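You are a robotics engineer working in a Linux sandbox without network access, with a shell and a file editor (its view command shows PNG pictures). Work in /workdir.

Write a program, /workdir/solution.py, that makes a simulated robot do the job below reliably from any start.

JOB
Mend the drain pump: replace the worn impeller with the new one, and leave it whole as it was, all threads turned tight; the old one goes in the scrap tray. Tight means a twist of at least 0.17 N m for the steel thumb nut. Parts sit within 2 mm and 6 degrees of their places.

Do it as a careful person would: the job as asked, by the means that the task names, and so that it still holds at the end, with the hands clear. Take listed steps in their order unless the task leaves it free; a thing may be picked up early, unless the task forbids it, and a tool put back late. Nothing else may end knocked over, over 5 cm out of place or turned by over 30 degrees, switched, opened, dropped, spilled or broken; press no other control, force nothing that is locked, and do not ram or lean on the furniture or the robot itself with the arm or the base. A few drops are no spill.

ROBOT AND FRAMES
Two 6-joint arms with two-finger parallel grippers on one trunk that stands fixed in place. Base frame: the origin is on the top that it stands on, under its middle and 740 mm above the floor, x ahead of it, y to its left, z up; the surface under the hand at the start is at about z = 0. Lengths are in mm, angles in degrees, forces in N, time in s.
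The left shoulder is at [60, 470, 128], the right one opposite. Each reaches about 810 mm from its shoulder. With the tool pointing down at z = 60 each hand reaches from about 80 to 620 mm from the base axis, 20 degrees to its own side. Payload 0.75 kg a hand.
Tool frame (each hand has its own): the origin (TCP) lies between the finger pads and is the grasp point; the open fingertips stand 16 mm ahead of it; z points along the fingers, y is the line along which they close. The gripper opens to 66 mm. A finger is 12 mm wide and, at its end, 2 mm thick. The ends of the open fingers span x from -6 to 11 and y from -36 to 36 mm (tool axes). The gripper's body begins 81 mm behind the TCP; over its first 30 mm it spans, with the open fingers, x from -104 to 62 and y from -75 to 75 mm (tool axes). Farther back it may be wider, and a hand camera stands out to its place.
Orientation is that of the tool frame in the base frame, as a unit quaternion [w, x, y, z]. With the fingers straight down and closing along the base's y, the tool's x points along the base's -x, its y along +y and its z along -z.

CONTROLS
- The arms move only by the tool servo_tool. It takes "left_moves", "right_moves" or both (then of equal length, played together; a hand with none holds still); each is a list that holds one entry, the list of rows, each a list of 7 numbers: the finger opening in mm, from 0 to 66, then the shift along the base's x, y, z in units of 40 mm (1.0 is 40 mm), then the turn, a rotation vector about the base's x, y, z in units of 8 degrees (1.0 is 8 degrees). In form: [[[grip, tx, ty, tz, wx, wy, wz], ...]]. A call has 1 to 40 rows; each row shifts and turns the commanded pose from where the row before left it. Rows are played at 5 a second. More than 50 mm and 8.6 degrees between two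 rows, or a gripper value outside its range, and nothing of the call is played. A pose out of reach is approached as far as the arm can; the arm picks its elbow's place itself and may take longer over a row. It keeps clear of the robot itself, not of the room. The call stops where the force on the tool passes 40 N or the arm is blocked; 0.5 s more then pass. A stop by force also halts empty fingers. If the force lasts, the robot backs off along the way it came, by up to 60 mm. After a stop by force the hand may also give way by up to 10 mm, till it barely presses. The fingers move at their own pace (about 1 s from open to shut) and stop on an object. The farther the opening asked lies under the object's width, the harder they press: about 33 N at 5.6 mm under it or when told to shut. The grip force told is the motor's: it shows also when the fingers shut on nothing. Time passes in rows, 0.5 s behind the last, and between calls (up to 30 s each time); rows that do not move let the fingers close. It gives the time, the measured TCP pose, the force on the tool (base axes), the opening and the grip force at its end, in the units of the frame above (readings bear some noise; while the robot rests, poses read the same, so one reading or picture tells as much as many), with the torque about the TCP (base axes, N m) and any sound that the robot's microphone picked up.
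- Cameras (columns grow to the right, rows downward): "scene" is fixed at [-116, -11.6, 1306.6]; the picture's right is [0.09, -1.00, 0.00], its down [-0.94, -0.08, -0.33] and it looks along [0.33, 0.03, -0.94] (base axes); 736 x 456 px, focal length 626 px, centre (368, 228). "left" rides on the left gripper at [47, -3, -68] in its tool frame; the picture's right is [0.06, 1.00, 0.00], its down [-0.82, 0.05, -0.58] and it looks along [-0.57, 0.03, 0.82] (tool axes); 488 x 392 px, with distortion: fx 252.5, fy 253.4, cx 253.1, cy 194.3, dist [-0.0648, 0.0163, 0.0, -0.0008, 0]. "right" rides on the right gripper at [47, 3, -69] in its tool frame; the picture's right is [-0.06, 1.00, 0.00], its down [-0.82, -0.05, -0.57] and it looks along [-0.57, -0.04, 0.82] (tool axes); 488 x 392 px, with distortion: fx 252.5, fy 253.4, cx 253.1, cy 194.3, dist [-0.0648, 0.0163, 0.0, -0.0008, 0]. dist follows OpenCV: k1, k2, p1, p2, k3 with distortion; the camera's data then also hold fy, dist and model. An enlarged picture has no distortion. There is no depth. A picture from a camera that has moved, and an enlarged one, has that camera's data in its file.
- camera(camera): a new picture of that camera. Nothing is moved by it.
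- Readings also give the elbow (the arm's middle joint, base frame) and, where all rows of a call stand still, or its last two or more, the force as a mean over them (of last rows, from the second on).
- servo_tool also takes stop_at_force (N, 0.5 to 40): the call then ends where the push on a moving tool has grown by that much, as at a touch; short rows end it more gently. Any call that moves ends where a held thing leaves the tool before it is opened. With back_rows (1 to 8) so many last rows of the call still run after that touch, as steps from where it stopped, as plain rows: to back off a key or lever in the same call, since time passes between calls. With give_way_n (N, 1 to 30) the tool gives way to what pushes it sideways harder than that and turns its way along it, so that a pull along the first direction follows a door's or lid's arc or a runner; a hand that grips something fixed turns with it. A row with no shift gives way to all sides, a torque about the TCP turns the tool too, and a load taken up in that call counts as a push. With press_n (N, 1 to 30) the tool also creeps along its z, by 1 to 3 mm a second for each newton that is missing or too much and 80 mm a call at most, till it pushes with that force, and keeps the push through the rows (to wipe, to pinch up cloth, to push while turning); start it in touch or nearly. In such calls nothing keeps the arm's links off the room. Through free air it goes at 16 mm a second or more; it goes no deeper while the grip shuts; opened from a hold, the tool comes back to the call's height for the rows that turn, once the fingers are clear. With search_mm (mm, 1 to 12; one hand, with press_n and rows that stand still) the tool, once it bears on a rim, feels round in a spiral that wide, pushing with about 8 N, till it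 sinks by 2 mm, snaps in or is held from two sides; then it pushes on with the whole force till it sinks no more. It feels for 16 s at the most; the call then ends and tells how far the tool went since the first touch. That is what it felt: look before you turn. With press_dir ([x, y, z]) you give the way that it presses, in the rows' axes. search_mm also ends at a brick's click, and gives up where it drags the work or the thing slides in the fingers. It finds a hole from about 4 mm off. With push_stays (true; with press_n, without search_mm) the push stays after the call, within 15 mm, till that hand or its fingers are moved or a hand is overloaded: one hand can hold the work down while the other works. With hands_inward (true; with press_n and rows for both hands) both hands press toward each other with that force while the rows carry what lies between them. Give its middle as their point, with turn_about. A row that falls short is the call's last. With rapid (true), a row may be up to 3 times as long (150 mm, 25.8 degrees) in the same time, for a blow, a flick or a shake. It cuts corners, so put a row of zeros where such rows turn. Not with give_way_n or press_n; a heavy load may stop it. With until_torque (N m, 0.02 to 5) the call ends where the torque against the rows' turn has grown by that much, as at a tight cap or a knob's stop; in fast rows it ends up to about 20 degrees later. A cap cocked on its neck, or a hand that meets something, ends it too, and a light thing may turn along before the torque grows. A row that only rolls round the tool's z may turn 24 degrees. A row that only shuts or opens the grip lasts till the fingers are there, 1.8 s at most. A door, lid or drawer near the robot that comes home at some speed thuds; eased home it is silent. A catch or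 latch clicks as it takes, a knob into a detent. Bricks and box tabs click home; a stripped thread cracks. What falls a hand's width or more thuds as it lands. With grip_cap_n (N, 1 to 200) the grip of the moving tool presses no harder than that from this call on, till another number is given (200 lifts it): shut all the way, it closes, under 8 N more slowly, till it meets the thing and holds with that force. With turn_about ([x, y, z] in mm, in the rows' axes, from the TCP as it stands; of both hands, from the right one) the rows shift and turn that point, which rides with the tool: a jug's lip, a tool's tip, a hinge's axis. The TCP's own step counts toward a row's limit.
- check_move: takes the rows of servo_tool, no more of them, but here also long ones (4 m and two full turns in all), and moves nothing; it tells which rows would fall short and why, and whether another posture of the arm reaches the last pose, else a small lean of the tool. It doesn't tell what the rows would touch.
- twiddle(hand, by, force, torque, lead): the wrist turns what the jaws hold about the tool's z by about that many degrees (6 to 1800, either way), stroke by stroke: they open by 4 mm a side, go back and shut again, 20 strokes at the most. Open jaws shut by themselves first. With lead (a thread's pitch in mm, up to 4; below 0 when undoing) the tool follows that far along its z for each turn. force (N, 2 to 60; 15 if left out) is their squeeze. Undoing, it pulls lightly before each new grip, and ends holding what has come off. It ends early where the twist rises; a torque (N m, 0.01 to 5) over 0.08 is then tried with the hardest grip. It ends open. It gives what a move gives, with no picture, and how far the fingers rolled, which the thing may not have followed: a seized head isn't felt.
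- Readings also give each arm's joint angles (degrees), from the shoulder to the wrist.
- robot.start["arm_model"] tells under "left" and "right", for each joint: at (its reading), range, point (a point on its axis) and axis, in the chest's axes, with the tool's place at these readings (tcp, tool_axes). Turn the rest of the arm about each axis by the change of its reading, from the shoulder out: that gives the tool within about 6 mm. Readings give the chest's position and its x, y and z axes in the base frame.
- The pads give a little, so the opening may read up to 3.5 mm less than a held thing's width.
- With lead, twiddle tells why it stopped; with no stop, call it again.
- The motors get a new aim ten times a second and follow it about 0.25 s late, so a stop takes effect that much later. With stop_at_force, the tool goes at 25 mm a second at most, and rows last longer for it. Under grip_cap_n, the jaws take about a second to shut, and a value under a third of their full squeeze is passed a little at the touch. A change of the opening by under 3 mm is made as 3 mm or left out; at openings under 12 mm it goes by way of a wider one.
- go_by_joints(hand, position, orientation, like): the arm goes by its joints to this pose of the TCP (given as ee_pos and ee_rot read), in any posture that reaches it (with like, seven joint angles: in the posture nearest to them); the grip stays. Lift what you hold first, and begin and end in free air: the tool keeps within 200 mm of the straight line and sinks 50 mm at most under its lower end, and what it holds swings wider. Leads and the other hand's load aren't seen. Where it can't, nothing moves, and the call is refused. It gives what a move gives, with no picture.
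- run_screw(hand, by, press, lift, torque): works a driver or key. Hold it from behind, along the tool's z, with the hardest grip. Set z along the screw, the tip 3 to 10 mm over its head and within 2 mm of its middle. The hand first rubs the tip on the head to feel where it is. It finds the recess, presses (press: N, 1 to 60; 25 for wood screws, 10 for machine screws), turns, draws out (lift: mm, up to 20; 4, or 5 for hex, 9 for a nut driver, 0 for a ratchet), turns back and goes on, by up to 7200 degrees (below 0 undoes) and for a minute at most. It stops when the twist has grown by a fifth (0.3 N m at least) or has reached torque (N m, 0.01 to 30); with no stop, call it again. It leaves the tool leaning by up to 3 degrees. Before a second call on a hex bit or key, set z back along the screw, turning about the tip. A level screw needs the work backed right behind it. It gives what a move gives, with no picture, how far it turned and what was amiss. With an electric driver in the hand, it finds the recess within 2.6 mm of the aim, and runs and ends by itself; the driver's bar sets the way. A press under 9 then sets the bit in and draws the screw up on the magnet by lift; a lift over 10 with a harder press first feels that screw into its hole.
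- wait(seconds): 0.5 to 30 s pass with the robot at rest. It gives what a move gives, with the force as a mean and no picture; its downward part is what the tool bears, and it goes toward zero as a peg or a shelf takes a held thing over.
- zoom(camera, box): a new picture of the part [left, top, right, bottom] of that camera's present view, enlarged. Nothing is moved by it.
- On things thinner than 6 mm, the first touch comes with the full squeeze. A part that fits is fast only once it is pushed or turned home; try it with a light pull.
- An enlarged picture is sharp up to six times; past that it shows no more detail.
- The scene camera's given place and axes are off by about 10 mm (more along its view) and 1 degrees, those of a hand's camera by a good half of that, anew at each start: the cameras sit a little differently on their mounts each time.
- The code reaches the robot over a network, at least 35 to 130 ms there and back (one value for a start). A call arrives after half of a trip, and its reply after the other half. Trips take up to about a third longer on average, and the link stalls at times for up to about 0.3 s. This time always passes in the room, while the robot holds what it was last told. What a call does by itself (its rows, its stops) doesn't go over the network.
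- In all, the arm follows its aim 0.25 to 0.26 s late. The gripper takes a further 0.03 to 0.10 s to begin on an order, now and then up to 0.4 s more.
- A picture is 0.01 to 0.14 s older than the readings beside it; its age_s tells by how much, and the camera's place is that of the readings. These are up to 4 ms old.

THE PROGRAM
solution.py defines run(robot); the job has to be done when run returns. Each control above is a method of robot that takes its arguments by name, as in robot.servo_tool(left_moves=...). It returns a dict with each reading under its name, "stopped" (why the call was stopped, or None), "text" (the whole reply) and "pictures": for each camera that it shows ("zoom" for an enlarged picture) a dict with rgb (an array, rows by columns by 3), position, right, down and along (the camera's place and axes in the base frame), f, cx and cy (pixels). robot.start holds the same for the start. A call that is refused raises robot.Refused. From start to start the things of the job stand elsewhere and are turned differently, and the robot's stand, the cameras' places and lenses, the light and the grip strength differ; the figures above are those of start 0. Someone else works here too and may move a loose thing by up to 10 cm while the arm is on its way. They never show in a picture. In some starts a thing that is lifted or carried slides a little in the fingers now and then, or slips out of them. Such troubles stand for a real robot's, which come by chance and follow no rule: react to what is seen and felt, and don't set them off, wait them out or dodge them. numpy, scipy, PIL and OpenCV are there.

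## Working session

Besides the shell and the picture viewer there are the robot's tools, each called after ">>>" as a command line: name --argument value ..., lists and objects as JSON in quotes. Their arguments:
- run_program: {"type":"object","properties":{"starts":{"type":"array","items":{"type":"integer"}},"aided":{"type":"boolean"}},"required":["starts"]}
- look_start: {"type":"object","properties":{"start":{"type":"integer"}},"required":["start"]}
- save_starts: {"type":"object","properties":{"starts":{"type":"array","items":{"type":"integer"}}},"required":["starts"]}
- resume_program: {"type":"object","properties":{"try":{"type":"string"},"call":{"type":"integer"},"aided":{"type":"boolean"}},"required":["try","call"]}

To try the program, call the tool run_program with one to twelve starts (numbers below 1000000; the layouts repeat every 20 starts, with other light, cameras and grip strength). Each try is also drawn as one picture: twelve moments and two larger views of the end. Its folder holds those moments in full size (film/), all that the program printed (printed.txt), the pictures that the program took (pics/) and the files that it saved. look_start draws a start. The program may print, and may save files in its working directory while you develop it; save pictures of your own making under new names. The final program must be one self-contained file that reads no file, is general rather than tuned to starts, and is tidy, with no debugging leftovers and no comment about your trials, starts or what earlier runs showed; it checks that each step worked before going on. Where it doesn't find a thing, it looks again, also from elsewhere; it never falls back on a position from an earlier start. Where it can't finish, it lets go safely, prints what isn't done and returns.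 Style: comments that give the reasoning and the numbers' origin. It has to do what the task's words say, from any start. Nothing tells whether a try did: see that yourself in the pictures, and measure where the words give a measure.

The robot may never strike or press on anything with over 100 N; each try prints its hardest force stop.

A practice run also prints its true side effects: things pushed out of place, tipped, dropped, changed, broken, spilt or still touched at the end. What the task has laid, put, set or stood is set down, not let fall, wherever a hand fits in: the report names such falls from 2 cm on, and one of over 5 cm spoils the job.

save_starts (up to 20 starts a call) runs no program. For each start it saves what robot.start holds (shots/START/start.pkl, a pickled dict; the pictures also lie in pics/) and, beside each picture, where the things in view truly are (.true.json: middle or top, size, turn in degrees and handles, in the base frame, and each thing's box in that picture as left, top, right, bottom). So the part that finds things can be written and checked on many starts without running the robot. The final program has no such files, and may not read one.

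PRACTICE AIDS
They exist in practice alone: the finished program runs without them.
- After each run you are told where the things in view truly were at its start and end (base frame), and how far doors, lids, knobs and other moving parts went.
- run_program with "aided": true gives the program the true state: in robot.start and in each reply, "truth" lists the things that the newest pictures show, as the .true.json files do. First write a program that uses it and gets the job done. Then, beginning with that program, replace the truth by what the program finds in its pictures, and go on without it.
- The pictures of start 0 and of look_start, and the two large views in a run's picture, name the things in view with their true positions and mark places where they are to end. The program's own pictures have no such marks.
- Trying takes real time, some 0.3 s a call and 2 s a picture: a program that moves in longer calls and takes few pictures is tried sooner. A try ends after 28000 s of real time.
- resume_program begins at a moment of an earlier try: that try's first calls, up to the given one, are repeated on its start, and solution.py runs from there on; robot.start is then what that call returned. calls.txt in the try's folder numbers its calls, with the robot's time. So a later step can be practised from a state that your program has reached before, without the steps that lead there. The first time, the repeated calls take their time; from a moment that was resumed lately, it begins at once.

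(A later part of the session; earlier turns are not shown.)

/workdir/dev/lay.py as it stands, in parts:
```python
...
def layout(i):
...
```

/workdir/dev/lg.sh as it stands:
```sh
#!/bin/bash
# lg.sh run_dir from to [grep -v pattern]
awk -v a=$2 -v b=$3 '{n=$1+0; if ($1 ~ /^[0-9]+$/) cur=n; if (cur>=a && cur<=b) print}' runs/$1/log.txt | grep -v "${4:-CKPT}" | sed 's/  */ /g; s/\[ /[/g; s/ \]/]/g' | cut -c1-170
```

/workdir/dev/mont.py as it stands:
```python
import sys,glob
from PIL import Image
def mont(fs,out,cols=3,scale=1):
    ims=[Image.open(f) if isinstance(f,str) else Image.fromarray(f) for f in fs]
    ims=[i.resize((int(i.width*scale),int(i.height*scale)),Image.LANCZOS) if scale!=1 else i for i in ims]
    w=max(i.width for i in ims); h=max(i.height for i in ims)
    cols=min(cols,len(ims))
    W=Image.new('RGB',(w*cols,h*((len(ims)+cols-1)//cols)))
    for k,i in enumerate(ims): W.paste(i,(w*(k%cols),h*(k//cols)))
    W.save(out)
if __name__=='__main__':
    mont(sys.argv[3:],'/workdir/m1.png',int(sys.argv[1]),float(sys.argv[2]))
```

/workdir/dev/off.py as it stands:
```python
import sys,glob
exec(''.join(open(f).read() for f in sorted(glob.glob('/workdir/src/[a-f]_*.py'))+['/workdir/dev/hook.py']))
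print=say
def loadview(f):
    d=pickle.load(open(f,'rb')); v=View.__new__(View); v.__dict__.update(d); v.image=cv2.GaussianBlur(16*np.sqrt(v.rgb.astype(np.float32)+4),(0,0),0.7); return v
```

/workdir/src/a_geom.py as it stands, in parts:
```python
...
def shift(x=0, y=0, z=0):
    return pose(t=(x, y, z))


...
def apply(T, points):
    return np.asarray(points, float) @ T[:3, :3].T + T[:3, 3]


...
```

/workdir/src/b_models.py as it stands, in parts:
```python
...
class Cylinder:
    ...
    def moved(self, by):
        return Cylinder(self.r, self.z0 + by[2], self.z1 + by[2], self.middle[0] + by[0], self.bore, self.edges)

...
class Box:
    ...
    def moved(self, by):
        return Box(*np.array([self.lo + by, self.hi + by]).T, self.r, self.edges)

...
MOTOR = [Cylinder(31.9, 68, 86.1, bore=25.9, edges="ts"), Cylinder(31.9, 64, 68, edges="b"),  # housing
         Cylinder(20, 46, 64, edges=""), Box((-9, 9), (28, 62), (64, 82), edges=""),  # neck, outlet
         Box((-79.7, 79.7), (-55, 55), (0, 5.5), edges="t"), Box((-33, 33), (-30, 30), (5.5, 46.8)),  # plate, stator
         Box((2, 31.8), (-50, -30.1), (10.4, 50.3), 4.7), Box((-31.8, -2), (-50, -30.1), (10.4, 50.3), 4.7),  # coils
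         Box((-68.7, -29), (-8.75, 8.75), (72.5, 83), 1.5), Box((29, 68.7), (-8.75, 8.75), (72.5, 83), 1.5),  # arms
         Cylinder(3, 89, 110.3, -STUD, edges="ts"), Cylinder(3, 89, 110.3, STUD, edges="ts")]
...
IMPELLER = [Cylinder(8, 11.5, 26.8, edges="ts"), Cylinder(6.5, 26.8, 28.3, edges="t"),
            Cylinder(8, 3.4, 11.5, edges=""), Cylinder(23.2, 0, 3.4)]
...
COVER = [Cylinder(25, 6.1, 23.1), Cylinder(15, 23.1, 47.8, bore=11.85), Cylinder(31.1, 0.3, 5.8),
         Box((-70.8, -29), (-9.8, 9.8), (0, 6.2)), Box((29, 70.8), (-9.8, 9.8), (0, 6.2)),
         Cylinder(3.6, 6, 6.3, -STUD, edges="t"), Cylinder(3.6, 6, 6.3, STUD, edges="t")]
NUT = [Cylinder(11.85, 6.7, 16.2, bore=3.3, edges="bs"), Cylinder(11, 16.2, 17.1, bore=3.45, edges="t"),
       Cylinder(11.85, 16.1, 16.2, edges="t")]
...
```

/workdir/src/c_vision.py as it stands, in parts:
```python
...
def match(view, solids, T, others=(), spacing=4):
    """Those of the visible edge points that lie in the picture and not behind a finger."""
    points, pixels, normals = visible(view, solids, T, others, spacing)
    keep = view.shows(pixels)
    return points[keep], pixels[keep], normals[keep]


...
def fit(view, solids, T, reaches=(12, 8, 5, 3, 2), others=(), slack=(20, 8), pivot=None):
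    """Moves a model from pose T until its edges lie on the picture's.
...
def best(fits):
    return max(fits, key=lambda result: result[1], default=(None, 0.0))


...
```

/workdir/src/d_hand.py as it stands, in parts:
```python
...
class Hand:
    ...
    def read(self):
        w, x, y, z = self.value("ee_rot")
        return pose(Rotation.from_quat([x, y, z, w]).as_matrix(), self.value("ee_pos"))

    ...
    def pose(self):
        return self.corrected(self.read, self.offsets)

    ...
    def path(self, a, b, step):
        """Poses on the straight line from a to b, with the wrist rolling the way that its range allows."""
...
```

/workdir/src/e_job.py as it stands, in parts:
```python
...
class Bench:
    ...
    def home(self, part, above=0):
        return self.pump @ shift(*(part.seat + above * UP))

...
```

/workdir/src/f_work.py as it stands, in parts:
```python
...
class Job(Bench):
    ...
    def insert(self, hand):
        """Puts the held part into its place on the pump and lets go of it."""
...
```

View /workdir/m1.png

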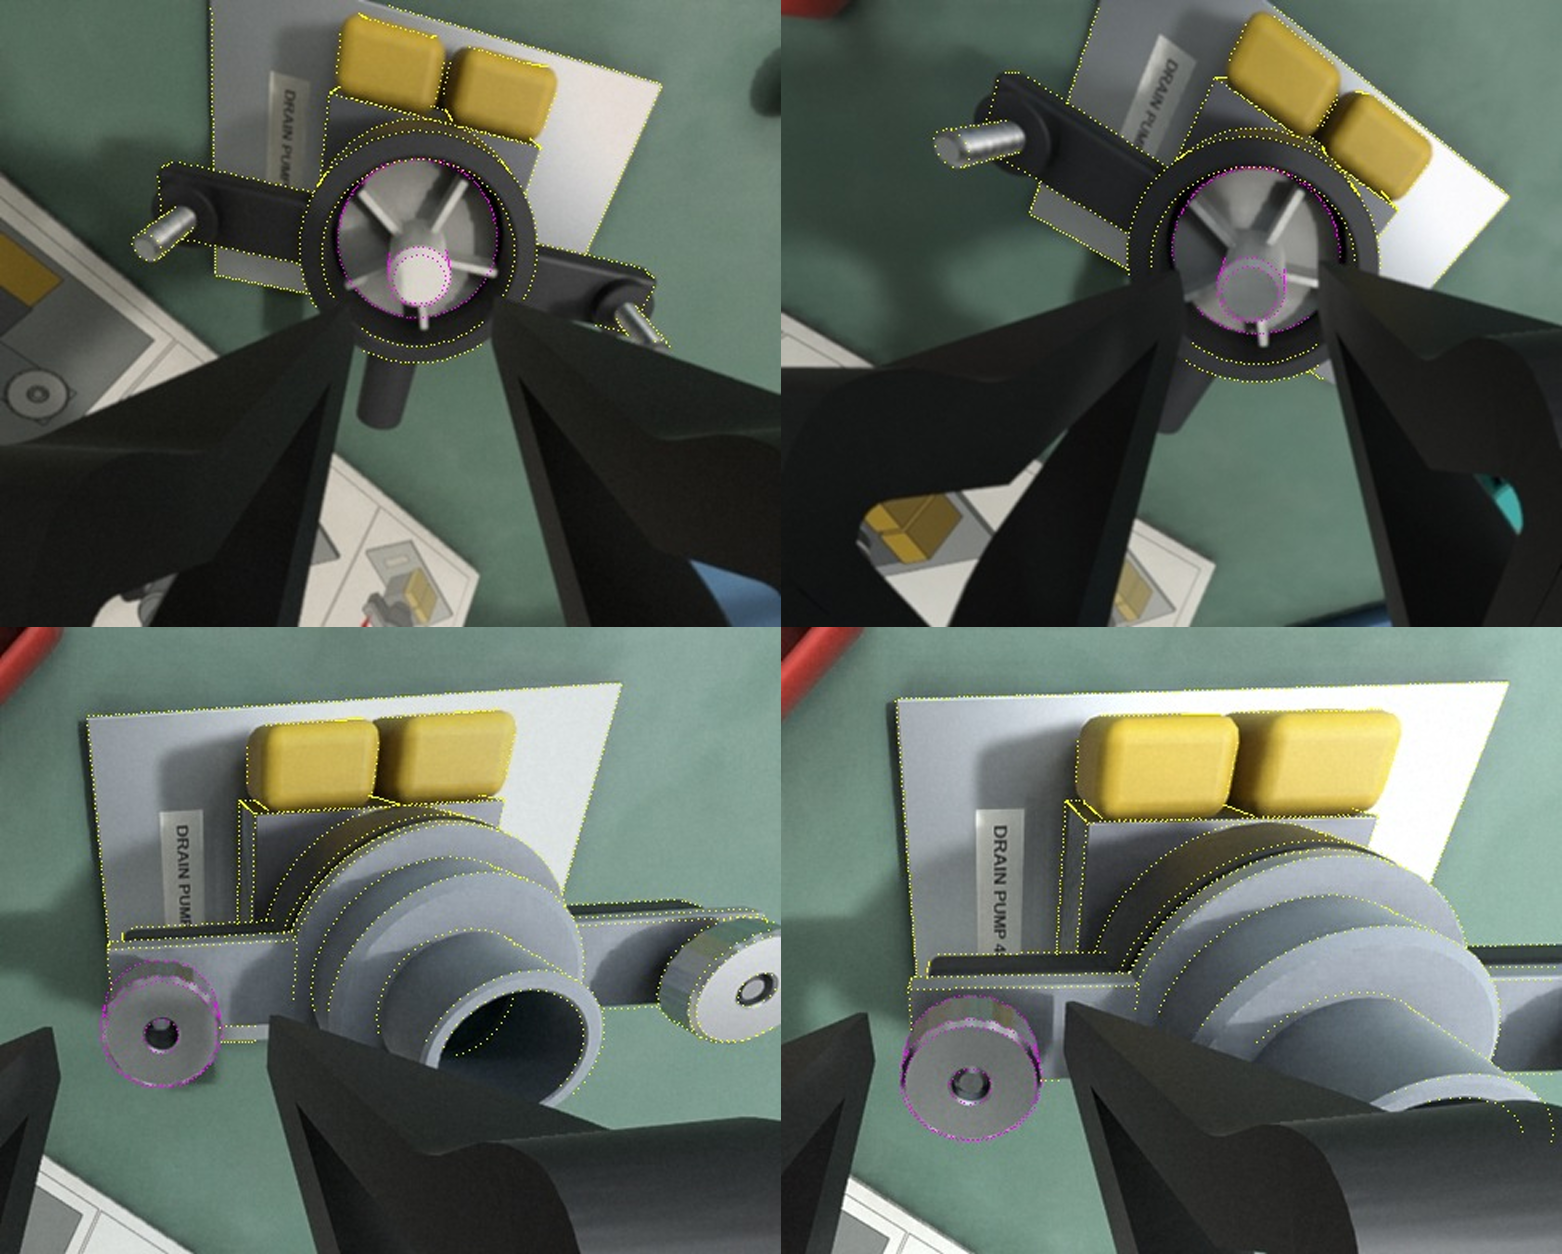

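```bash
cd /workdir; cat > dev/t7.py <<'E'
exec(open('/workdir/dev/off.py').read())
import re
for s in (0,3,7,10,13,15):
    log=open('runs/030_start%d/log.txt'%s).read()
    for m in re.finditer(r'^(\d+) \d+ fitted new impeller',log,re.M):
        v=loadview('runs/030_start%d/v/%04d_fitted.pkl'%(s,int(m[1]))); P=v.poses[1]; home=P@shift(z=68.2); oth=[(MOTOR,P)]
        out=[]
        for solids,sl in ((IMPELLER,(0.4,0.4,3,2,2,1)),(IMPELLER,(0.05,0.05,3,.1,.1,1)),(IMPELLER[:3],(0.05,0.05,3,.1,.1,1)),(IMPELLER[:1],(0.05,0.05,3,.1,.1,1))):
            T,sc=best(fit(v,solids,home@shift(z=z),(4,3,2),oth,sl) for z in (0,2.5,5))
            out.append('%.2f %s'%(sc,(inv(home)@T)[:3,3]))
        eye=apply(inv(home),v.pose[:3,3]); print(s,m[1],'ang %.0f'%np.degrees(np.arctan2(norm(eye[:2]),eye[2]-27)),*out,sep=' | ')
E
python3 dev/t7.py
```

```text
0 | 320 | ang 22 | 0.87 [ 0.06 -0.68  1.77] | 0.78 [-0.   -0.03  0.79] | 0.75 [-0.   -0.    0.92] | 0.91 [-0.   -0.    0.87]
0 | 358 | ang 23 | 0.86 [ 0.17 -0.6   1.56] | 0.80 [ 0.01 -0.03  0.28] | 0.76 [ 0.   -0.   -0.39] | 0.98 [ 0.   -0.   -0.51]
0 | 395 | ang 23 | 0.91 [ 0.04 -0.29  1.59] | 0.88 [-0.   -0.02  1.05] | 0.78 [-0.01 -0.    0.75] | 0.95 [-0.   -0.    0.43]
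0 | 428 | ang 23 | 0.85 [ 0.08 -0.41  1.52] | 0.86 [ 0.   -0.02  0.72] | 0.78 [-0.   -0.    0.45] | 0.93 [ 0.   -0.    0.26]
3 | 291 | ang 28 | 0.93 [-0.46 -0.04  1.21] | 0.91 [-0.05  0.02  0.79] | 0.88 [-0.02  0.01  0.95] | 0.98 [-0.02  0.01  0.53]
3 | 326 | ang 22 | 0.94 [ 0.16 -0.06  0.9 ] | 0.92 [ 0.03 -0.02  0.99] | 0.88 [ 0.02 -0.01  1.14] | 0.96 [ 0.01 -0.01  0.93]
7 | 322 | ang 25 | 0.92 [ 0.06 -0.62  0.76] | 0.92 [ 0.   -0.03 -0.16] | 0.86 [-0.   -0.   -0.51] | 0.91 [-0.  -0.  -0.5]
10 | 290 | ang 26 | 0.47 [0.31 0.28 3.21] | 0.46 [0.   0.01 2.48] | 0.25 [-0.   -0.    1.44] | 0.26 [0.   0.   1.43]
10 | 328 | ang 26 | 0.94 [ 0.51 -0.09  0.83] | 0.91 [ 0.05 -0.02  0.29] | 0.87 [-0.   -0.01  0.38] | 0.96 [-0.   -0.01  0.25]
13 | 310 | ang 24 | 0.91 [ 0.1 -0.2  1.8] | 0.88 [ 0.01 -0.02  1.41] | 0.81 [0.   0.   1.04] | 0.96 [0.   0.   0.79]
13 | 344 | ang 23 | 0.90 [ 0.12 -0.39  1.53] | 0.84 [ 0.02 -0.02  0.66] | 0.85 [ 0.   -0.    0.28] | 0.94 [0.01 0.   0.09]
13 | 383 | ang 23 | 0.85 [0.1  0.01 1.37] | 0.89 [0.02 0.01 1.29] | 0.74 [0.01 0.01 0.86] | 0.90 [0.01 0.01 0.53]
13 | 419 | ang 24 | 0.90 [ 0.15 -0.51  1.5 ] | 0.86 [ 0.   -0.03  0.51] | 0.81 [-0.01 -0.01  0.15] | 0.90 [-0.01 -0.    0.14]
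15 | 318 | ang 23 | 0.89 [ 0.54 -0.4   1.41] | 0.79 [ 0.03 -0.05  0.42] | 0.74 [-0.01 -0.02  0.51] | 0.88 [-0.01 -0.02  0.37]
15 | 363 | ang 24 | 0.90 [ 0.46 -0.42  1.22] | 0.79 [ 0.01 -0.04  0.24] | 0.76 [-0.01 -0.02  0.29] | 0.96 [-0.01 -0.02  0.25]
15 | 399 | ang 20 | 0.89 [ 0.54 -0.16  1.85] | 0.85 [ 0.03 -0.03  0.93] | 0.73 [ 0.01 -0.02  1.29] | 0.88 [ 0.01 -0.02  1.35]
15 | 443 | ang 25 | 0.90 [ 0.43 -0.31  1.37] | 0.84 [ 0.02 -0.04  0.59] | 0.81 [ 0.   -0.02  0.6 ] | 0.92 [-0.   -0.02  0.52]
```

```bash
cd /workdir; python3 - <<'E'
import re,glob,collections,numpy as np
S=collections.defaultdict(list)
for f in glob.glob('runs/03*/log.txt')+glob.glob('runs/028*/log.txt'):
    for l in open(f):
        m=re.match(r'(\d+) \d+ (pump|fitted|loose|held|cal|found|fingers) ([a-z ]*?) ?([01]\.\d+) ',l)
        if m: S[m[2],m[3]].append((float(m[4]),f[5:-8]+':'+m[1]))
for k,v in sorted(S.items()):
    v.sort(); a=np.array([x for x,_ in v]); print(k,len(v),'pct',np.percentile(a,[10,50]).round(2),' '.join('%.2f(%s)'%x for x in v[:9] if x[0]<0.78))
E
```

```text
('cal', '') 80 pct [0.85 0.89] 
('fingers', '') 20 pct [0.99 1.  ] 
('fitted', 'cover') 4 pct [0.49 0.88] 0.32(030_start7:367)
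('fitted', 'new impeller') 17 pct [0.85 0.9 ] 0.47(030_start10:290)
('fitted', 'strainer') 3 pct [0.9  0.92] 
('fitted', 'thumb nut') 205 pct [0.88 0.93] 0.30(030_start3:503) 0.35(030_start3:397)
('fitted', 'worn impeller') 2 pct [0.44 0.44] 0.44(028_start14:356) 0.44(028_start14:384)
('found', '') 52 pct [0.35 0.89] 0.31(030_start10:581) 0.34(030_start10:584) 0.34(030_start10:588) 0.35(030_start10:583) 0.35(030_start10:585) 0.35(030_start10:589) 0.39(030_start10:587) 0.71(028_start13:241)
('held', '') 163 pct [0.71 0.81] 0.64(030_start0:411) 0.67(030_start13:364) 0.68(030_start0:301) 0.68(030_start13:107) 0.69(030_start0:374) 0.69(030_start0:377) 0.70(028_start13:107) 0.70(030_start0:109) 0.70(030_start0:198)
('loose', 'cover') 18 pct [0.72 0.9 ] 0.31(030_start7:352) 0.53(030_start7:369)
('loose', 'new impeller') 40 pct [0.82 0.87] 0.09(030_start10:275)
('loose', 'strainer') 15 pct [0.83 0.87] 
('loose', 'thumb nut') 35 pct [0.66 0.77] 0.02(030_start3:382) 0.18(030_start3:488) 0.61(030_start13:114) 0.64(028_start13:114) 0.69(028_start14:124) 0.71(030_start0:203) 0.71(030_start3:403) 0.72(030_start13:185) 0.73(028_start14:237)
('loose', 'worn impeller') 20 pct [0.32 0.86] 0.09(028_start14:364) 0.24(028_start14:360) 0.33(028_start14:389) 0.35(028_start14:369) 0.37(028_start14:358) 0.49(028_start14:362) 0.56(028_start14:366) 0.56(028_start14:386)
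('pump', '') 439 pct [0.83 0.89] 0.45(030_start10:577)
```

```bash
cd /workdir; dev/lg.sh 030_start7 521 690 'CKPT\|trim\|turn 16\| pump '; dev/lg.sh 030_start10 481 493 'CKPT'; dev/lg.sh 030_start10 560 577
```

```text
523 718 loose thumb nut 0.92 [151.15 -90.66 -0.1] [0.01 0.02 -0.56]
528 722 loose thumb nut 0.75 [151.03 -90.41 0.43] [-0.12 0.25 0.52]
534 728 held 0.73 [-1.15 -0.11 9.02] [0.02 -0.06 0.]
537 732 held 0.77 [-1.26 -0.12 9.21] [0.03 -0.23 0.]
540 734 lined 3 19.78 [0.34 -0.33 -0.] [0.39 -0.26 -0.06] [0.3 -0.1 1.3]
541 736 ease 10.68 [0.17 -0.96] [2.1 2.3 1.5] 7 -2.1 0
542 737 ease 6.36 [-0.02 -1.4] [2.6 2.9 8.7] 7 0.58 0
543 739 ease 6.26 [0.3 -0.99] [2.3 2.2 6.7] 0.0 0.48 1
547 742 fitted thumb nut 0.92 [-0.57 0.32 7.33] 0.61
562 756 held 0.78 [-0.27 -0.06 8.87] [0.18 -1.45 0.]
565 758 held 0.77 [-0.5 -0.05 9.21] [0.1 -1.94 0.]
577 768 lined 11 20.38 [-0.21 0.74 0.01] [-0.12 0.02 0.08] [-0.9 -2. -2.1]
578 769 ease 17.37 [-1.57 -1.77] [1. 1.6 0.5] 7 3.89 0
579 771 ease 15.88 [-2.13 -1.1] [2.3 3.4 7.] 7 9.4 0
580 772 ease 15.94 [-2.12 -1.15] [2.8 2.7 6.5] 0.0 9.46 1
581 774 ease 15.92 [-1.96 -1.03] [4.9 4.2 7.5] 0.0 9.44 2
582 777 ease 15.89 [1.17 2.05] [0.4 -0.5 8.1] 0.0 9.41 3
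583 781 ease 15.69 [0.73 1.21] [0.2 0.2 4.9] 0.0 9.21 4
584 785 ease 6.27 [1.82 0.83] [-0.7 -0.6 -1.8] 0.0 -0.21 0
585 786 ease 5.89 [1.27 0.14] [1.3 1.5 1.] 4.27 3.68 1
589 790 fitted thumb nut 0.8 [-0.61 0.3 8.09] 0.96
602 802 held 0.76 [-1.8 -0.08 13.44] [-0.61 -1. 0.]
605 803 held 0.77 [-1.73 -0.09 13.32] [-0.51 -0.83 0.]
614 811 lined 9 19.94 [0.59 0.25 0.] [-0.05 -0.28 -0.03] [-1.9 -1.7 -1.6]
615 813 ease 17.44 [-1.69 -1.04] [1.5 1.7 0.5] 7 4.5 0
616 814 ease 10.57 [-0.45 -1.44] [3.4 3.4 1.4] 7 4.63 0
617 816 ease 6.44 [0.07 -1.87] [1.8 2.7 1.1] 7 7.5 0
618 817 ease 6.21 [0.41 -1.65] [0.7 2. 7.9] 4.44 11.71 1
622 821 fitted thumb nut 0.9 [-0.48 0.27 6.94] 0.47
636 832 fitted thumb nut 0.9 [-0.45 0.18 6.56] 0.58
639 840 turn 330 23.2 0.05 [2.5 1.4 0.]
641 842 fitted thumb nut 0.94 [-0.52 0.44 5.73] 0.72
644 850 turn 330 23.2 0.09 [1.2 0.9 -0.4]
646 853 fitted thumb nut 0.9 [-0.58 0.43 4.76] 0.6
649 860 turn 330 23.2 0.04 [0.8 0.7 2.8]
651 863 fitted thumb nut 0.94 [-0.55 0.44 4.17] 0.42
654 870 turn 330 23.2 0.04 [1.9 1.9 0.5]
656 873 fitted thumb nut 0.93 [-0.49 0.44 3.11] 0.51
659 881 turn 330 23.2 0.06 [1.8 1.8 6.2]
661 883 fitted thumb nut 0.93 [-0.52 0.5 1.91] 0.43
664 891 turn 330 23.2 0.04 [2.1 0.5 3.9]
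666 894 fitted thumb nut 0.94 [-0.5 0.35 1.1] 0.71
669 900 turn 181.46 23.6 0.04 [-0.4 -0.4 0.8]
671 901 fitted thumb nut 0.95 [-0.49 0.37 0.77] 0.49
683 914 turn 3 22.4 0.35 [-0.1 0.3 -0.1]
684 915 turn 3 22.4 0.41 [-0.4 -0.2 1.2]
684 915 tight 0.32 0.09
686 917 fitted thumb nut 0.93 [-0.5 0.34 0.83] 0.46
real 1130.9239835739136
481 699 pump 0.85 [0.06 -0.14 -0.01] [-0. -0.01 0.05]
481 699 fitted thumb nut 0.95 [-0.25 -0.75 0.7] 0.66
489 707 trim 5 [-0.14 -1.87 -1.12] [-0.58 0.29 0.11]
491 709 turn 16 22.1 0.12 [4.1 6.1 4.3]
492 711 turn 16 20.5 0.08 [2.2 2.4 0.4]
493 712 turn 16 17.8 0.12 [2.8 1.6 -1.]
MISHAP 493 Lost do>screw_on>tighten>turn
560 796 pump 0.88 [0.01 -0.16 0.04] [0. 0.09 0.43]
560 796 fitted thumb nut 0.97 [-0.23 -0.74 7.22] 0.65
562 798 pump 0.85 [0.03 -0.1 -0.16] [0.01 -0.01 -0.14]
565 801 trim 2 [-1.63 1.07 -1.94] [0.33 -0.17 0.17]
566 801 pump 0.85 [-0.08 0.22 -0.1] [-0.23 -0.08 -0.26]
572 806 trim 5 [-0.13 0.61 1.58] [0.15 0.12 -0.14]
575 809 held 0.84 [-1.11 0.03 9.83] [-0.76 0.91 0.]
577 811 pump 0.45 [15.59 9.88 -1.07] [-0.46 -0.64 4.35]
MISHAP 577 Moved do>screw_on>put_on>insert>see_pump
```

```bash
cd /workdir; cat > dev/t8.py <<'E'
exec(open('/workdir/dev/off.py').read())
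import re
sol=lambda: MOTOR+[s.moved(np.array([0,0,89.2])) for s in COVER]
for s in (3,7,10):
    log=open('runs/030_start%d/log.txt'%s).read()
    for m in re.finditer(r'^(\d+) \d+ fitted thumb nut (\S+)',log,re.M):
        if float(m[2])<0.5: continue
        v=loadview('runs/030_start%d/v/%04d_fitted.pkl'%(s,int(m[1]))); P=v.poses[1]; N=v.poses[0]; l=(inv(P)@N)[:3,3]
        if 1.2<l[2]-95.3<5.3: continue
        home=P@shift(60*np.sign(l[0]),0,95.3); oth=[(sol(),P)]; z=l[2]-95.3
        out=[]
        for solids,sl in ((NUT,(0.4,0.4,3,2,2,1)),(NUT,(3,3,3,.1,.1,1)),(NUT[1:],(3,3,3,.1,.1,1))):
            T,sc=fit(v,solids,home@shift(z=z),(4,3,2,2),oth,sl)
            out.append('%.2f %s'%(sc,(inv(home)@T)[:3,3]))
        eye=apply(inv(home),v.pose[:3,3]); print(s,m[1],'f %.0f eye'%v.f,eye.round(),*out,sep=' | ')
E
python3 dev/t8.py
```

```text
3 | 59 | f 334 eye | [-18. -44.  99.] | 0.96 [-0.19  0.13  1.04] | 0.94 [-0.05  0.15  0.98] | 0.97 [-0.04  0.15  0.96]
3 | 84 | f 349 eye | [-17. -45. 105.] | 0.93 [-0.14  0.16  5.73] | 0.93 [-0.16  0.12  5.73] | 0.91 [-0.17  0.07  5.79]
3 | 89 | f 350 eye | [-18. -45. 107.] | 0.92 [-0.42  0.3   6.23] | 0.93 [-0.49  0.31  6.2 ] | 0.93 [-0.5   0.27  6.2 ]
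3 | 123 | f 354 eye | [-27. -40. 104.] | 0.94 [0.04 0.17 0.95] | 0.94 [-0.01  0.18  0.9 ] | 0.92 [-0.05  0.14  0.95]
3 | 152 | f 356 eye | [-27. -40. 106.] | 0.91 [0.05 0.13 5.59] | 0.92 [-0.05  0.17  5.57] | 0.90 [-0.07  0.16  5.55]
3 | 157 | f 356 eye | [-27. -40. 107.] | 0.92 [-0.1   0.13  5.73] | 0.92 [-0.23 -0.01  5.85] | 0.92 [-0.28 -0.08  5.98]
3 | 422 | f 385 eye | [-16. -46. 125.] | 0.95 [0.13 0.11 6.48] | 0.95 [0.18 0.   6.43] | 0.95 [ 0.14 -0.11  6.62]
3 | 430 | f 339 eye | [-19. -46. 103.] | 0.96 [0.02 0.15 6.28] | 0.97 [ 0.02 -0.05  6.39] | 0.94 [ 0.01 -0.19  6.58]
3 | 439 | f 337 eye | [-19. -45. 104.] | 0.93 [0.03 0.07 5.39] | 0.90 [ 0.02 -0.2   5.57] | 0.93 [ 0.01 -0.3   5.71]
3 | 464 | f 324 eye | [-19. -45.  98.] | 0.93 [0.05 0.01 0.83] | 0.92 [-0.07 -0.22  1.04] | 0.93 [-0.09 -0.32  1.18]
3 | 469 | f 328 eye | [-18. -46.  98.] | 0.96 [0.01 0.1  0.48] | 0.95 [-0.08 -0.25  0.76] | 0.95 [-0.1  -0.37  0.93]
3 | 485 | f 328 eye | [-18. -46.  97.] | 0.91 [0.04 0.08 0.31] | 0.91 [-0.09 -0.23  0.58] | 0.93 [-0.12 -0.3   0.67]
3 | 530 | f 362 eye | [-28. -44. 128.] | 0.96 [ 0.26 -0.06  5.59] | 0.96 [ 0.19 -0.17  5.72] | 0.97 [ 0.15 -0.18  5.7 ]
3 | 543 | f 354 eye | [-27. -40. 108.] | 0.93 [ 0.1  -0.21  5.77] | 0.94 [ 0.08 -0.31  5.89] | 0.91 [ 0.09 -0.32  5.85]
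3 | 575 | f 349 eye | [-29. -40.  98.] | 0.93 [0.26 0.02 0.84] | 0.94 [0.37 0.15 0.63] | 0.93 [0.36 0.14 0.61]
3 | 599 | f 349 eye | [-29. -40.  98.] | 0.93 [ 0.17 -0.01  0.29] | 0.93 [0.31 0.05 0.19] | 0.93 [0.33 0.08 0.09]
7 | 67 | f 358 eye | [ 11. -51. 105.] | 0.94 [-0.16  0.09  0.7 ] | 0.95 [-0.09  0.02  0.71] | 0.93 [-0.06 -0.07  0.84]
7 | 96 | f 359 eye | [ 10. -51. 108.] | 0.94 [-0.14 -0.06  5.53] | 0.95 [-0.06 -0.13  5.6 ] | 0.93 [-0.05 -0.14  5.57]
7 | 101 | f 360 eye | [ 10. -52. 109.] | 0.95 [0.17 0.18 5.75] | 0.94 [0.32 0.16 5.76] | 0.92 [0.36 0.06 5.88]
7 | 142 | f 376 eye | [ -2. -50. 103.] | 0.96 [-0.11 -0.    0.52] | 0.97 [-0.04  0.14  0.46] | 0.99 [-0.02  0.18  0.31]
7 | 169 | f 376 eye | [ -3. -50. 111.] | 0.92 [-0.06  0.03  5.4 ] | 0.92 [-0.07  0.13  5.32] | 0.91 [-0.04  0.17  5.16]
7 | 174 | f 377 eye | [ -3. -50. 112.] | 0.91 [-0.09  0.06  6.1 ] | 0.92 [-0.06  0.41  5.85] | 0.92 [-0.03  0.48  5.68]
7 | 436 | f 366 eye | [  9. -52. 143.] | 0.93 [-0.33  0.28  6.39] | 0.91 [-0.56  0.75  5.24] | 0.90 [-0.58  0.75  5.15]
7 | 450 | f 362 eye | [  9. -52. 112.] | 0.92 [-0.36  0.37  5.81] | 0.95 [-0.53  0.96  5.09] | 0.94 [-0.52  0.93  5.12]
7 | 480 | f 354 eye | [  8. -52. 106.] | 0.96 [-0.21  0.35  0.59] | 0.96 [-0.41  0.97 -0.22] | 0.94 [-0.39  0.9  -0.12]
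7 | 509 | f 363 eye | [  5. -51. 104.] | 0.97 [-0.22  0.44 -0.36] | 0.96 [-0.31  0.91 -0.94] | 0.94 [-0.31  0.88 -0.91]
7 | 520 | f 358 eye | [  7. -52. 103.] | 0.92 [-0.23  0.45 -0.41] | 0.93 [-0.37  1.01 -1.08] | 0.94 [-0.37  0.98 -1.05]
7 | 547 | f 386 eye | [ -6. -53. 132.] | 0.92 [-0.58  0.32  7.34] | 0.90 [-0.74  0.75  6.41] | 0.87 [-0.72  0.77  6.23]
7 | 589 | f 386 eye | [ -4. -49. 137.] | 0.83 [-0.62  0.33  8.05] | 0.92 [-0.98  1.18  6.32] | 0.88 [-0.93  1.11  6.33]
7 | 622 | f 393 eye | [ -4. -51. 145.] | 0.90 [-0.48  0.23  7.08] | 0.88 [-0.63  0.46  6.55] | 0.86 [-0.65  0.45  6.45]
7 | 636 | f 377 eye | [ -4. -50. 113.] | 0.90 [-0.44  0.1   6.23] | 0.92 [-0.55  0.56  5.98] | 0.94 [-0.55  0.64  5.72]
7 | 641 | f 375 eye | [ -5. -51. 113.] | 0.93 [-0.52  0.38  5.54] | 0.94 [-0.64  0.9   5.04] | 0.96 [-0.65  0.93  4.87]
7 | 666 | f 373 eye | [ -5. -51. 106.] | 0.93 [-0.5   0.34  1.  ] | 0.92 [-0.61  0.79  0.51] | 0.93 [-0.62  0.84  0.37]
7 | 671 | f 371 eye | [ -5. -51. 104.] | 0.95 [-0.49  0.39  0.71] | 0.92 [-0.59  0.68  0.32] | 0.95 [-0.58  0.77  0.07]
7 | 686 | f 372 eye | [ -3. -51. 103.] | 0.91 [-0.5   0.34  0.48] | 0.92 [-0.62  0.76 -0.15] | 0.95 [-0.62  0.86 -0.4 ]
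10 | 61 | f 346 eye | [ 50.   9. 103.] | 0.99 [-0.15 -0.08  0.91] | 0.99 [-0.11 -0.1   0.84] | 1.00 [-0.02 -0.08  0.97]
10 | 88 | f 348 eye | [ 50.  10. 107.] | 0.96 [-0.16 -0.18  5.5 ] | 0.96 [-0.08 -0.16  5.47] | 0.94 [-0.01 -0.14  5.56]
10 | 93 | f 347 eye | [ 50.   9. 109.] | 0.94 [-0.12 -0.28  6.07] | 0.94 [-0.06 -0.3   6.04] | 0.95 [ 0.03 -0.29  6.17]
10 | 130 | f 293 eye | [ 49.  15. 101.] | 0.95 [ 0.02 -0.17  0.85] | 0.95 [ 0.06 -0.01  0.9 ] | 0.96 [0.12 0.01 0.98]
10 | 155 | f 304 eye | [ 50.  13. 107.] | 0.97 [-0.07  0.05  5.55] | 0.96 [0.15 0.06 5.72] | 0.95 [0.17 0.05 5.7 ]
10 | 162 | f 303 eye | [ 50.  14. 107.] | 0.93 [0.01 0.18 5.95] | 0.94 [0.42 0.31 6.39] | 0.97 [0.45 0.29 6.37]
10 | 429 | f 487 eye | [ 53.   6. 146.] | 0.94 [-0.23 -0.58  6.99] | 0.95 [-0.43 -0.75  6.59] | 0.95 [-0.37 -0.73  6.68]
10 | 442 | f 348 eye | [ 51.   9. 104.] | 0.97 [-0.13 -0.84  6.72] | 0.97 [-0.44 -1.05  6.36] | 0.96 [-0.46 -1.07  6.28]
10 | 447 | f 345 eye | [ 51.   7. 103.] | 0.95 [-0.27 -0.84  5.9 ] | 0.95 [-0.6  -1.08  5.46] | 0.95 [-0.6  -1.1   5.41]
10 | 481 | f 345 eye | [ 51.   9. 101.] | 0.94 [-0.24 -0.75  0.71] | 0.95 [-0.59 -0.98  0.25] | 0.96 [-0.57 -1.    0.23]
10 | 523 | f 343 eye | [49.  8. 97.] | 0.95 [-0.25 -0.76  0.73] | 0.96 [-0.52 -0.99  0.37] | 0.96 [-0.55 -1.    0.26]
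10 | 535 | f 346 eye | [49. 11. 98.] | 0.94 [-0.24 -0.82  0.61] | 0.96 [-0.56 -0.99  0.21] | 0.95 [-0.51 -0.98  0.27]
10 | 560 | f 324 eye | [ 51.  10. 121.] | 0.95 [-0.07 -0.79  7.6 ] | 0.95 [-0.32 -1.01  7.14] | 0.96 [-0.24 -0.99  7.26]
```

```bash
cd /workdir; dev/lg.sh 028_start14 285 372 'CKPT\|trim' | cut -c1-260; grep -n "" runs/028_start14/calls.txt | sed -n '335,352p' | cut -c1-200; cat runs/028_start14/printed.txt | head -30
```

```text
290 406 pull 2.21 [0.8 1.9 -0.1]
291 409 pull 4.81 [1. 1.9 -1.4]
292 412 pull 11.61 [0.5 0.5 -0.4]
293 415 pull 13.61 [0.6 0.2 -1.]
294 418 pull 16.71 [1. 4.3 0.1]
297 421 held 0.94 [-0.1 -0.14 12.43] [0.29 -1.55 0.]
299 424 tray [418. -260. 0.] 0.25
MISHAP 299 Moved do>scrap
303 431 found 0.85 [220.16 31.62 30.24] [215.16 18.35 11.64] 168.8 0.8
305 434 tray [422. -260. 0.] 0.99
307 436 tray [418. -260. 0.] 0.83
309 440 tray [412. -250. 0.] 0.92
311 442 tray [285.76 -303.06 0.] 0.0
311 442 plan [422. -260. 0.] [('thumb', 'left', None), ('thumb', 'left', None), ('cover', 'left', None), ('strai', 'left', None), ('worn ', 'right', None), ('new i', 'lef
313 445 tray [418. -260. 0.] 0.24
MISHAP 313 Moved do>scrap
317 451 found 0.91 [215.16 18.35 30.] [227.75 32.61 -8.18] -160.48 0.24
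319 453 tray [422. -260. 0.] 0.98
321 456 tray [418. -260. 0.] 0.83
323 459 tray [412.67 -250.67 0.] 0.93
325 462 tray [283.39 -307.98 0.] 0.0
325 462 plan [422. -260. 0.] [('thumb', 'left', None), ('thumb', 'left', None), ('cover', 'left', None), ('strai', 'left', None), ('worn ', 'right', None), ('new i', 'lef
327 465 tray [418. -260. 0.] 0.21
MISHAP 327 Moved do>scrap
331 471 found 0.98 [227.75 32.61 30.] [216.32 24.97 5.36] -163.73 2.46
333 473 tray [422. -260. 0.] 0.98
335 476 tray [418. -260. 0.] 0.77
337 479 tray [415.33 -256. 0.] 0.94
339 482 tray [283.49 -304.53 0.] 0.0
339 482 plan [422. -260. 0.] [('thumb', 'left', None), ('thumb', 'left', None), ('cover', 'left', None), ('strai', 'left', None), ('worn ', 'right', None), ('new i', 'lef
 [340 servo_tool] heard: thud | stopped in row 7 (right hand): the held thing left the tool; the commanded pose is now the measured one
MISHAP 340 Lost do>scrap>travel>move>play
346 493 found 0.85 [216.32 24.97 30.] [220.75 33.07 -0.57] -168.11 0.24
348 496 tray [422. -260. 0.] 0.99
350 498 tray [418. -260. 0.] 0.97
352 501 tray [416. -254. 0.] 0.94
354 504 tray [285.53 -301.32 0.] 0.0
356 508 pump 0.81 [-0.82 -1.44 -0.16] [0.13 -0.14 0.15]
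356 508 fitted worn impeller 0.44 [0.32 1.14 5.41] 2.89
358 512 loose worn impeller 0.37 [351.03 -321.43 3.9] [-22.97 -7.43 -0.1]
360 513 loose worn impeller 0.24 [400.29 -295.42 3.96] [30.29 -29.42 -0.04]
362 515 loose worn impeller 0.49 [355.31 -323.49 0.06] [-12.04 27.02 0.06]
364 517 loose worn impeller 0.09 [461.72 -373.04 -0.1] [-15.68 17.78 -0.1]
366 520 loose worn impeller 0.56 [543.23 -119.56 0.65] [17.18 -16.09 0.65]
366 520 plan [422. -260. 0.] [('thumb', 'left', None), ('thumb', 'left', None), ('cover', 'left', None), ('strai', 'left', None), ('worn ', 'right', None), ('new i', 'lef
369 530 loose worn impeller 0.35 [554.29 -95.18 0.84] [11.06 24.38 0.19]
MISHAP 369 Lost do>scrap>fetch>take>reach_for>see
335:335 476.3 s camera
336:336 479.2 s servo_tool
337:337 479.3 s camera
338:338 482.2 s servo_tool
339:339 482.3 s camera
340:340 484.9 s servo_tool
341:341 485.9 s servo_tool
342:342 487.3 s servo_tool
343:343 489.4 s servo_tool
344:344 490.2 s go_by_joints
345:345 493.0 s servo_tool
346:346 493.1 s zoom
347:347 495.5 s servo_tool
348:348 495.6 s camera
349:349 498.4 s servo_tool
350:350 498.5 s camera
351:351 501.3 s servo_tool
352:352 501.4 s camera
MISHAP 299 Moved do>scrap
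MISHAP 313 Moved do>scrap
MISHAP 327 Moved do>scrap
MISHAP 340 Lost do>scrap>travel>move>play
MISHAP 369 Lost do>scrap>fetch>take>reach_for>see
MISHAP 389 Lost do>scrap>fetch>take>reach_for>see
TROUBLE the worn impeller keeps getting away (5, 'scrap', 'worn impeller') 389
```

```bash
cd /workdir; grep plan runs/030_start13/log.txt | head -1; python3 - <<'E'
import sys; sys.path.insert(0,'dev')
from lay import layout
for k,v in layout(13).items(): print(k,[(t['centre'],t['yaw'],t['size']) for t in v])
E
python3 dev/mont.py 2 1 runs/030_start13/map.png runs/030_start13/film/$(ls runs/030_start13/film | tail -1); ls runs/030_start13/film; ls runs/030_start13/v | grep loose
```

```text
45 76 plan [ 266. -342.    0.] [('thumb', 'right', array([ 392., -296.,    0.])), ('thumb', 'right', array([ 528., -408.,    0.])), ('cover', 'right', array([ 416., -432.,    0.])), ('strai', 'right', array([160.,  56.,   0.])), ('worn ', 'right', None), ('new i', 'right', array([248.,   0.,   0.]))]
pump motor [([224.0, -141.0, 56.0], -61.0, [160.0, 117.0, 111.0])]
new impeller [([306.0, 217.0, 18.0], -90.0, [47.0, 45.0, 28.0])]
lint strainer [([221.0, -143.0, 95.0], -61.0, [60.0, 60.0, 25.0])]
pump cover [([221.0, -143.0, 113.0], -61.0, [142.0, 62.0, 48.0])]
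steel thumb nut [([192.0, -90.0, 103.0], -61.0, [24.0, 24.0, 17.0]), ([250.0, -195.0, 103.0], -61.0, [24.0, 24.0, 17.0])]
pump parts tray [([297.0, 277.0, 8.0], -90.0, [266.0, 260.0, 16.0])]
scrap tray [([272.0, -342.0, 18.0], -88.0, [150.0, 120.0, 35.0])]
pump leaflet [([509.0, -129.0, 133.0], -75.0, [420.0, 193.0, 265.0])]
00_0s.png
01_25s.png
02_73s.png
03_97s.png
04_124s.png
05_159s.png
06_223s.png
07_282s.png
08_353s.png
09_438s.png
10_603s.png
11_700s.png
0047_loose.jpg
0047_loose.pkl
0114_loose.jpg
0114_loose.pkl
0185_loose.jpg
0185_loose.pkl
0205_loose.jpg
0205_loose.pkl
0221_loose.jpg
0221_loose.pkl
0252_loose.jpg
0252_loose.pkl
0255_loose.jpg
0255_loose.pkl
0260_loose.jpg
0260_loose.pkl
0273_loose.jpg
0273_loose.pkl
0276_loose.jpg
0276_loose.pkl
0279_loose.jpg
0279_loose.pkl
```

View /workdir/runs/030_start13/film.png

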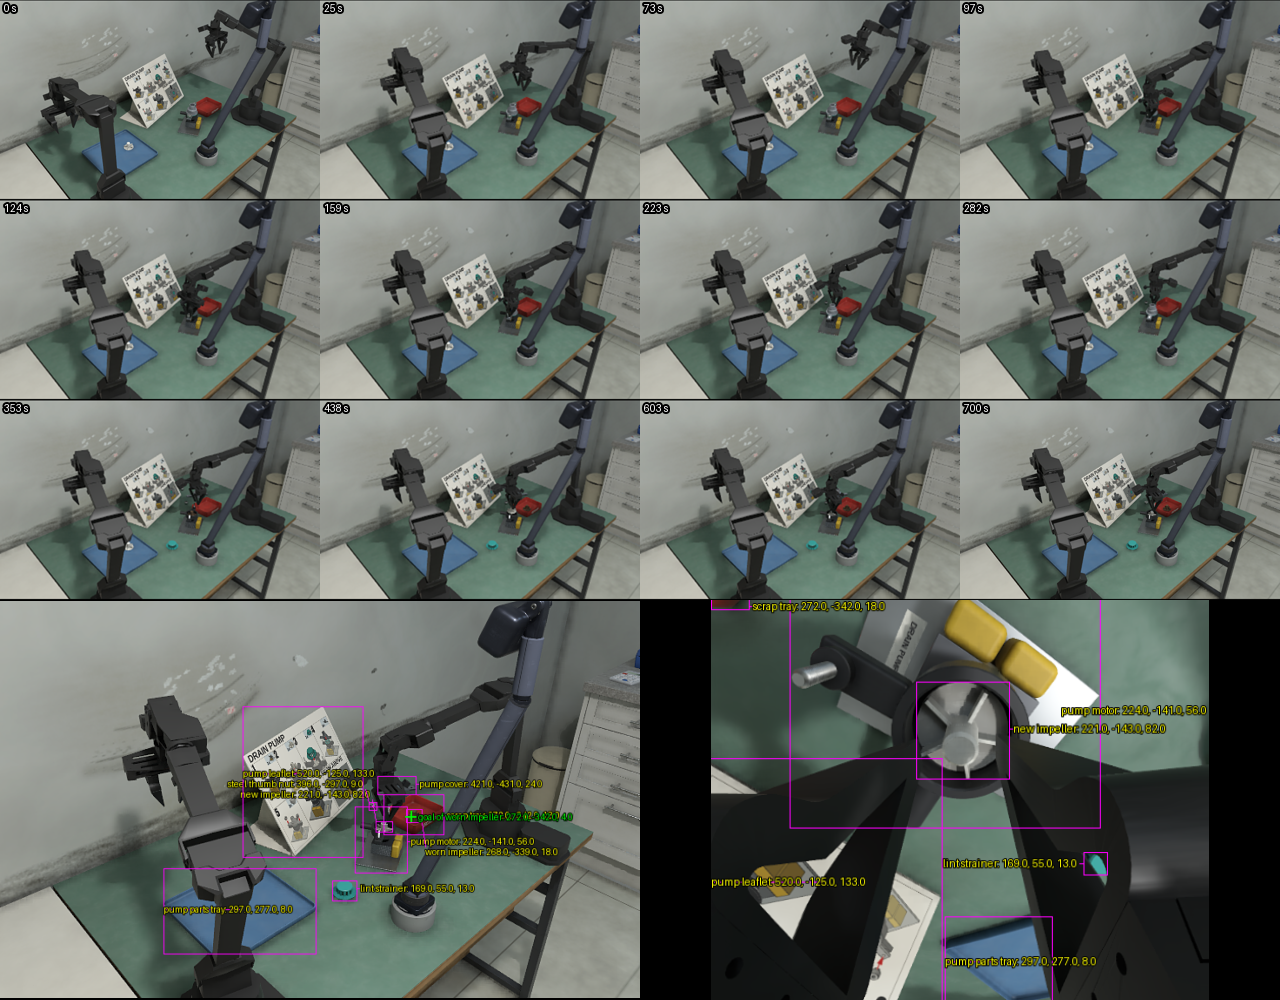

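```bash
cd /workdir; for s in 0 13 15 3 10; do echo "## $s"; awk '/STAGE 6/{p=1} /STAGE 7/{p=0} p' runs/030_start$s/log.txt | grep -E "ease|lined|fitted|held" | sed 's/  */ /g; s/\[ /[/g; s/ \]/]/g' | awk '{print} /fitted/{n++; if(n==1) exit}' | tail -14; done
```

```text
## 0
282 414 held 0.87 [-0.05 0.1 10.52] [0.09 -0.17 0.]
284 418 held 0.77 [0.06 0.21 10.45] [0.08 -0.17 0.]
301 440 held 0.68 [1.62 0.14 10.99] [0.16 -0.31 0.]
304 444 held 0.71 [1.97 0.13 10.76] [0.33 0.24 -0.]
309 448 lined 5 16.54 [0.32 0.34 0.] [0.03 -0.24 -0.01] [0.4 0. -2.3]
310 453 ease 18.49 [-0.48 -0.45] [-2.7 -3.2 -1.4] 7 8.95 1
311 457 ease 17.41 [-0.68 -0.06] [-3.5 -5.2 -1.6] 7 14.87 0
312 462 ease 8.4 [-0.11 1.24] [-2.7 -4. -1.4] 7 12.86 0
313 467 ease 4.35 [-0.83 0.81] [-0.7 -0.6 -0.1] 7 15.81 0
314 471 ease 1.43 [-0.69 0.61] [-2.4 -4.9 4.7] 7 19.89 0
315 476 ease 1.37 [-0.98 0.33] [-0.6 -3.7 10.6] 5.43 25.26 1
316 480 ease 1.29 [-1.47 -0.58] [-1.6 -3.8 8.2] 0.0 25.18 2
320 485 fitted new impeller 0.87 [0.06 -0.68 1.77] 0.85
## 13
266 410 held 0.88 [-0.6 0.05 10.48] [-0.65 0.31 0.]
268 414 held 0.88 [-0.62 0.05 10.59] [-0.7 0.35 0.]
284 435 held 0.82 [0.92 0.18 12.48] [0.63 0.5 -0.]
287 438 held 0.71 [1.79 0.35 11.01] [-0.3 0.65 0.]
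299 448 lined 11 19.31 [-0.57 -0.82 -0.] [-0.16 -0.1 0.03] [0.7 1.4 3.1]
300 453 ease 12.43 [0.76 1.39] [0.1 -2.1 1.1] 7 0.24 0
301 457 ease 5.1 [0.52 1.28] [0. 0.2 1.] 7 -0.08 0
302 462 ease 1.76 [0.33 1.39] [-1.7 -4. 9.7] 7 3.57 0
303 467 ease 1.59 [-0.35 -0.33] [-2.1 -5.4 15.7] 5.76 9.17 1
304 471 ease 2.03 [-1.17 -1.7] [-1.7 -3.8 15.5] 0.0 9.61 2
305 476 ease 2.01 [-1.38 -2.3] [-1.7 -3.9 16.4] 0.0 9.59 3
306 481 ease 1.61 [-1.48 -2.4] [-1.6 -3.6 16.8] 0.0 9.19 4
310 484 fitted new impeller 0.91 [0.1 -0.2 1.8] 0.1
## 15
277 414 held 0.83 [-1.14 0.09 10.41] [-0.03 -0.27 0.]
279 418 held 0.78 [-0.99 0.08 10.41] [-0.18 0.21 0.]
297 441 held 0.81 [-0.21 -0.54 9.75] [0.52 -0.33 0.]
300 444 held 0.8 [0.62 -0.45 8.58] [-0.29 -0.09 0.]
306 450 lined 6 18.77 [-0.29 -0.54 -0.] [-0.2 0.13 -0.01] [5.1 6.7 1.8]
307 455 ease 15.96 [-0.3 -0.87] [3.5 5.5 1.9] 7 4.19 0
308 459 ease 15.76 [0.42 -0.48] [-1.7 -2.3 0.7] 7 10.99 1
309 464 ease 6.72 [-0.69 0.2] [3.3 3.4 1.6] 7 8.95 0
310 469 ease 3.3 [-1.08 0.43] [1.4 0.5 1.9] 7 12.53 0
311 473 ease 1.03 [-1.12 0.41] [2.2 1.3 9.7] 7 17.26 0
312 478 ease -0.27 [-1.51 0.22] [1.1 -0.4 11.7] 5.03 21.0 0
313 482 ease -0.74 [-1.36 -0.04] [0.7 -2. 13.8] 4 24.52 1
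314 487 ease -0.84 [-1.22 0.08] [-0.2 -1.4 13.6] 0.0 24.43 2
318 491 fitted new impeller 0.89 [0.54 -0.4 1.41] 0.55
## 3
272 394 held 0.96 [-0.4 -0.09 11.39] [-0.12 -0.24 0.]
275 397 held 0.94 [-0.44 -0.03 11.53] [-0.55 0. 0.]
280 401 lined 5 18.31 [0.3 -0.25 0.] [-0.53 -0.05 0.01] [0.8 -0.6 1.4]
281 405 ease 10.51 [0.32 0.77] [1.2 0.2 1.1] 7 -0.8 0
282 410 ease 3.4 [0.92 0.55] [1.9 -1.6 1.3] 7 -0.91 0
283 414 ease -0.01 [0.39 0.28] [-0.3 1.4 8.] 7 2.68 0
284 419 ease -1.52 [0.51 0.53] [0. 2.7 10.2] 4 5.17 0
285 424 ease -3.13 [0.49 0.58] [-1.4 4.1 12.9] 4 7.56 0
286 428 ease -3.64 [0.08 0.64] [-1.1 1.6 13.7] 0 7.05 1
287 433 ease -3.63 [0.21 0.65] [-0.5 1.6 11.6] 0 7.06 2
291 437 fitted new impeller 0.93 [-0.46 -0.04 1.21] 0.27
## 10
261 391 held 0.95 [0.81 -0.21 10.16] [-0.09 0.21 0.]
263 395 held 0.92 [0.83 -0.23 10.14] [-0.12 0.13 0.]
290 437 fitted new impeller 0.47 [0.31 0.28 3.21] 0.91
```

```bash
cd /workdir; mkdir -p old/src4; cp src/*.py old/src4/; cat dev/t4.py; python3 dev/mont.py 4 0.8 $(ls runs/030_start13/v/00[34]*_tray.jpg) $(ls runs/030_start15/v/00[34]*_tray.jpg) $(ls runs/030_start7/v/00[34]*_tray.jpg)
```

```text
exec(open('/workdir/dev/off.py').read())
sys.path.insert(0,'/workdir/dev'); from lay import layout
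def synth(i,dp=(0,0)):
    class R: start=pickle.load(open('/workdir/shots/%d/start.pkl'%i,'rb'))
    job=Job(R()); L=layout(i); c=L['pump cover'][0]; job.pump=pose(rot_z(L['pump motor'][0]['yaw']),(c['centre'][0]+dp[0],c['centre'][1]+dp[1],0))
    t=job.table=Table(); P=t.POINTS
    def rect(x,m=0,T=None):
        q=apply(inv(pose(rot_z(x['yaw']),(*x['centre'][:2],0))),P); return (np.abs(q[...,0])<x['size'][0]/2+m)&(np.abs(q[...,1])<x['size'][1]/2+m)
    n=np.array(L['new impeller'][0]['centre'])*[1,1,0]
    t.blue=rect(L['pump parts tray'][0],8)&(norm(P-n,axis=2)>26); t.red=rect(L['scrap tray'][0],12)
    q=apply(inv(job.pump),P); pump=(np.abs(q[...,0])<82)&(np.abs(q[...,1])<58)
    t.mat=~rect(L['pump parts tray'][0],2)&~rect(L['scrap tray'][0],2)&~rect(L['pump leaflet'][0],3)&~pump&(norm(P,axis=2)>60)&((P[...,0]>185)|(np.abs(P[...,1])<70+P[...,0]*0.55))&(np.abs(P[...,1])<570)
    job.new.pose=shift(*n); job.tray=np.array(L['scrap tray'][0]['centre']); return job
if __name__=='__main__':
    ims=[]
    for i in range(20):
        job=synth(i); note=lambda *a:0
        try: job.plan()
        except Trouble as e: print(i,e)
        map_picture(job,'/tmp/m'); im=cv2.imread('/tmp/m.png'); cv2.putText(im,str(i),(5,310),0,.8,(255,255,255),2); ims.append(cv2.resize(im,None,fx=.7,fy=.7,interpolation=cv2.INTER_AREA))
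    cv2.imwrite('/workdir/m1.png',np.vstack([np.hstack(ims[k:k+4]) for k in range(0,20,4)]))
```

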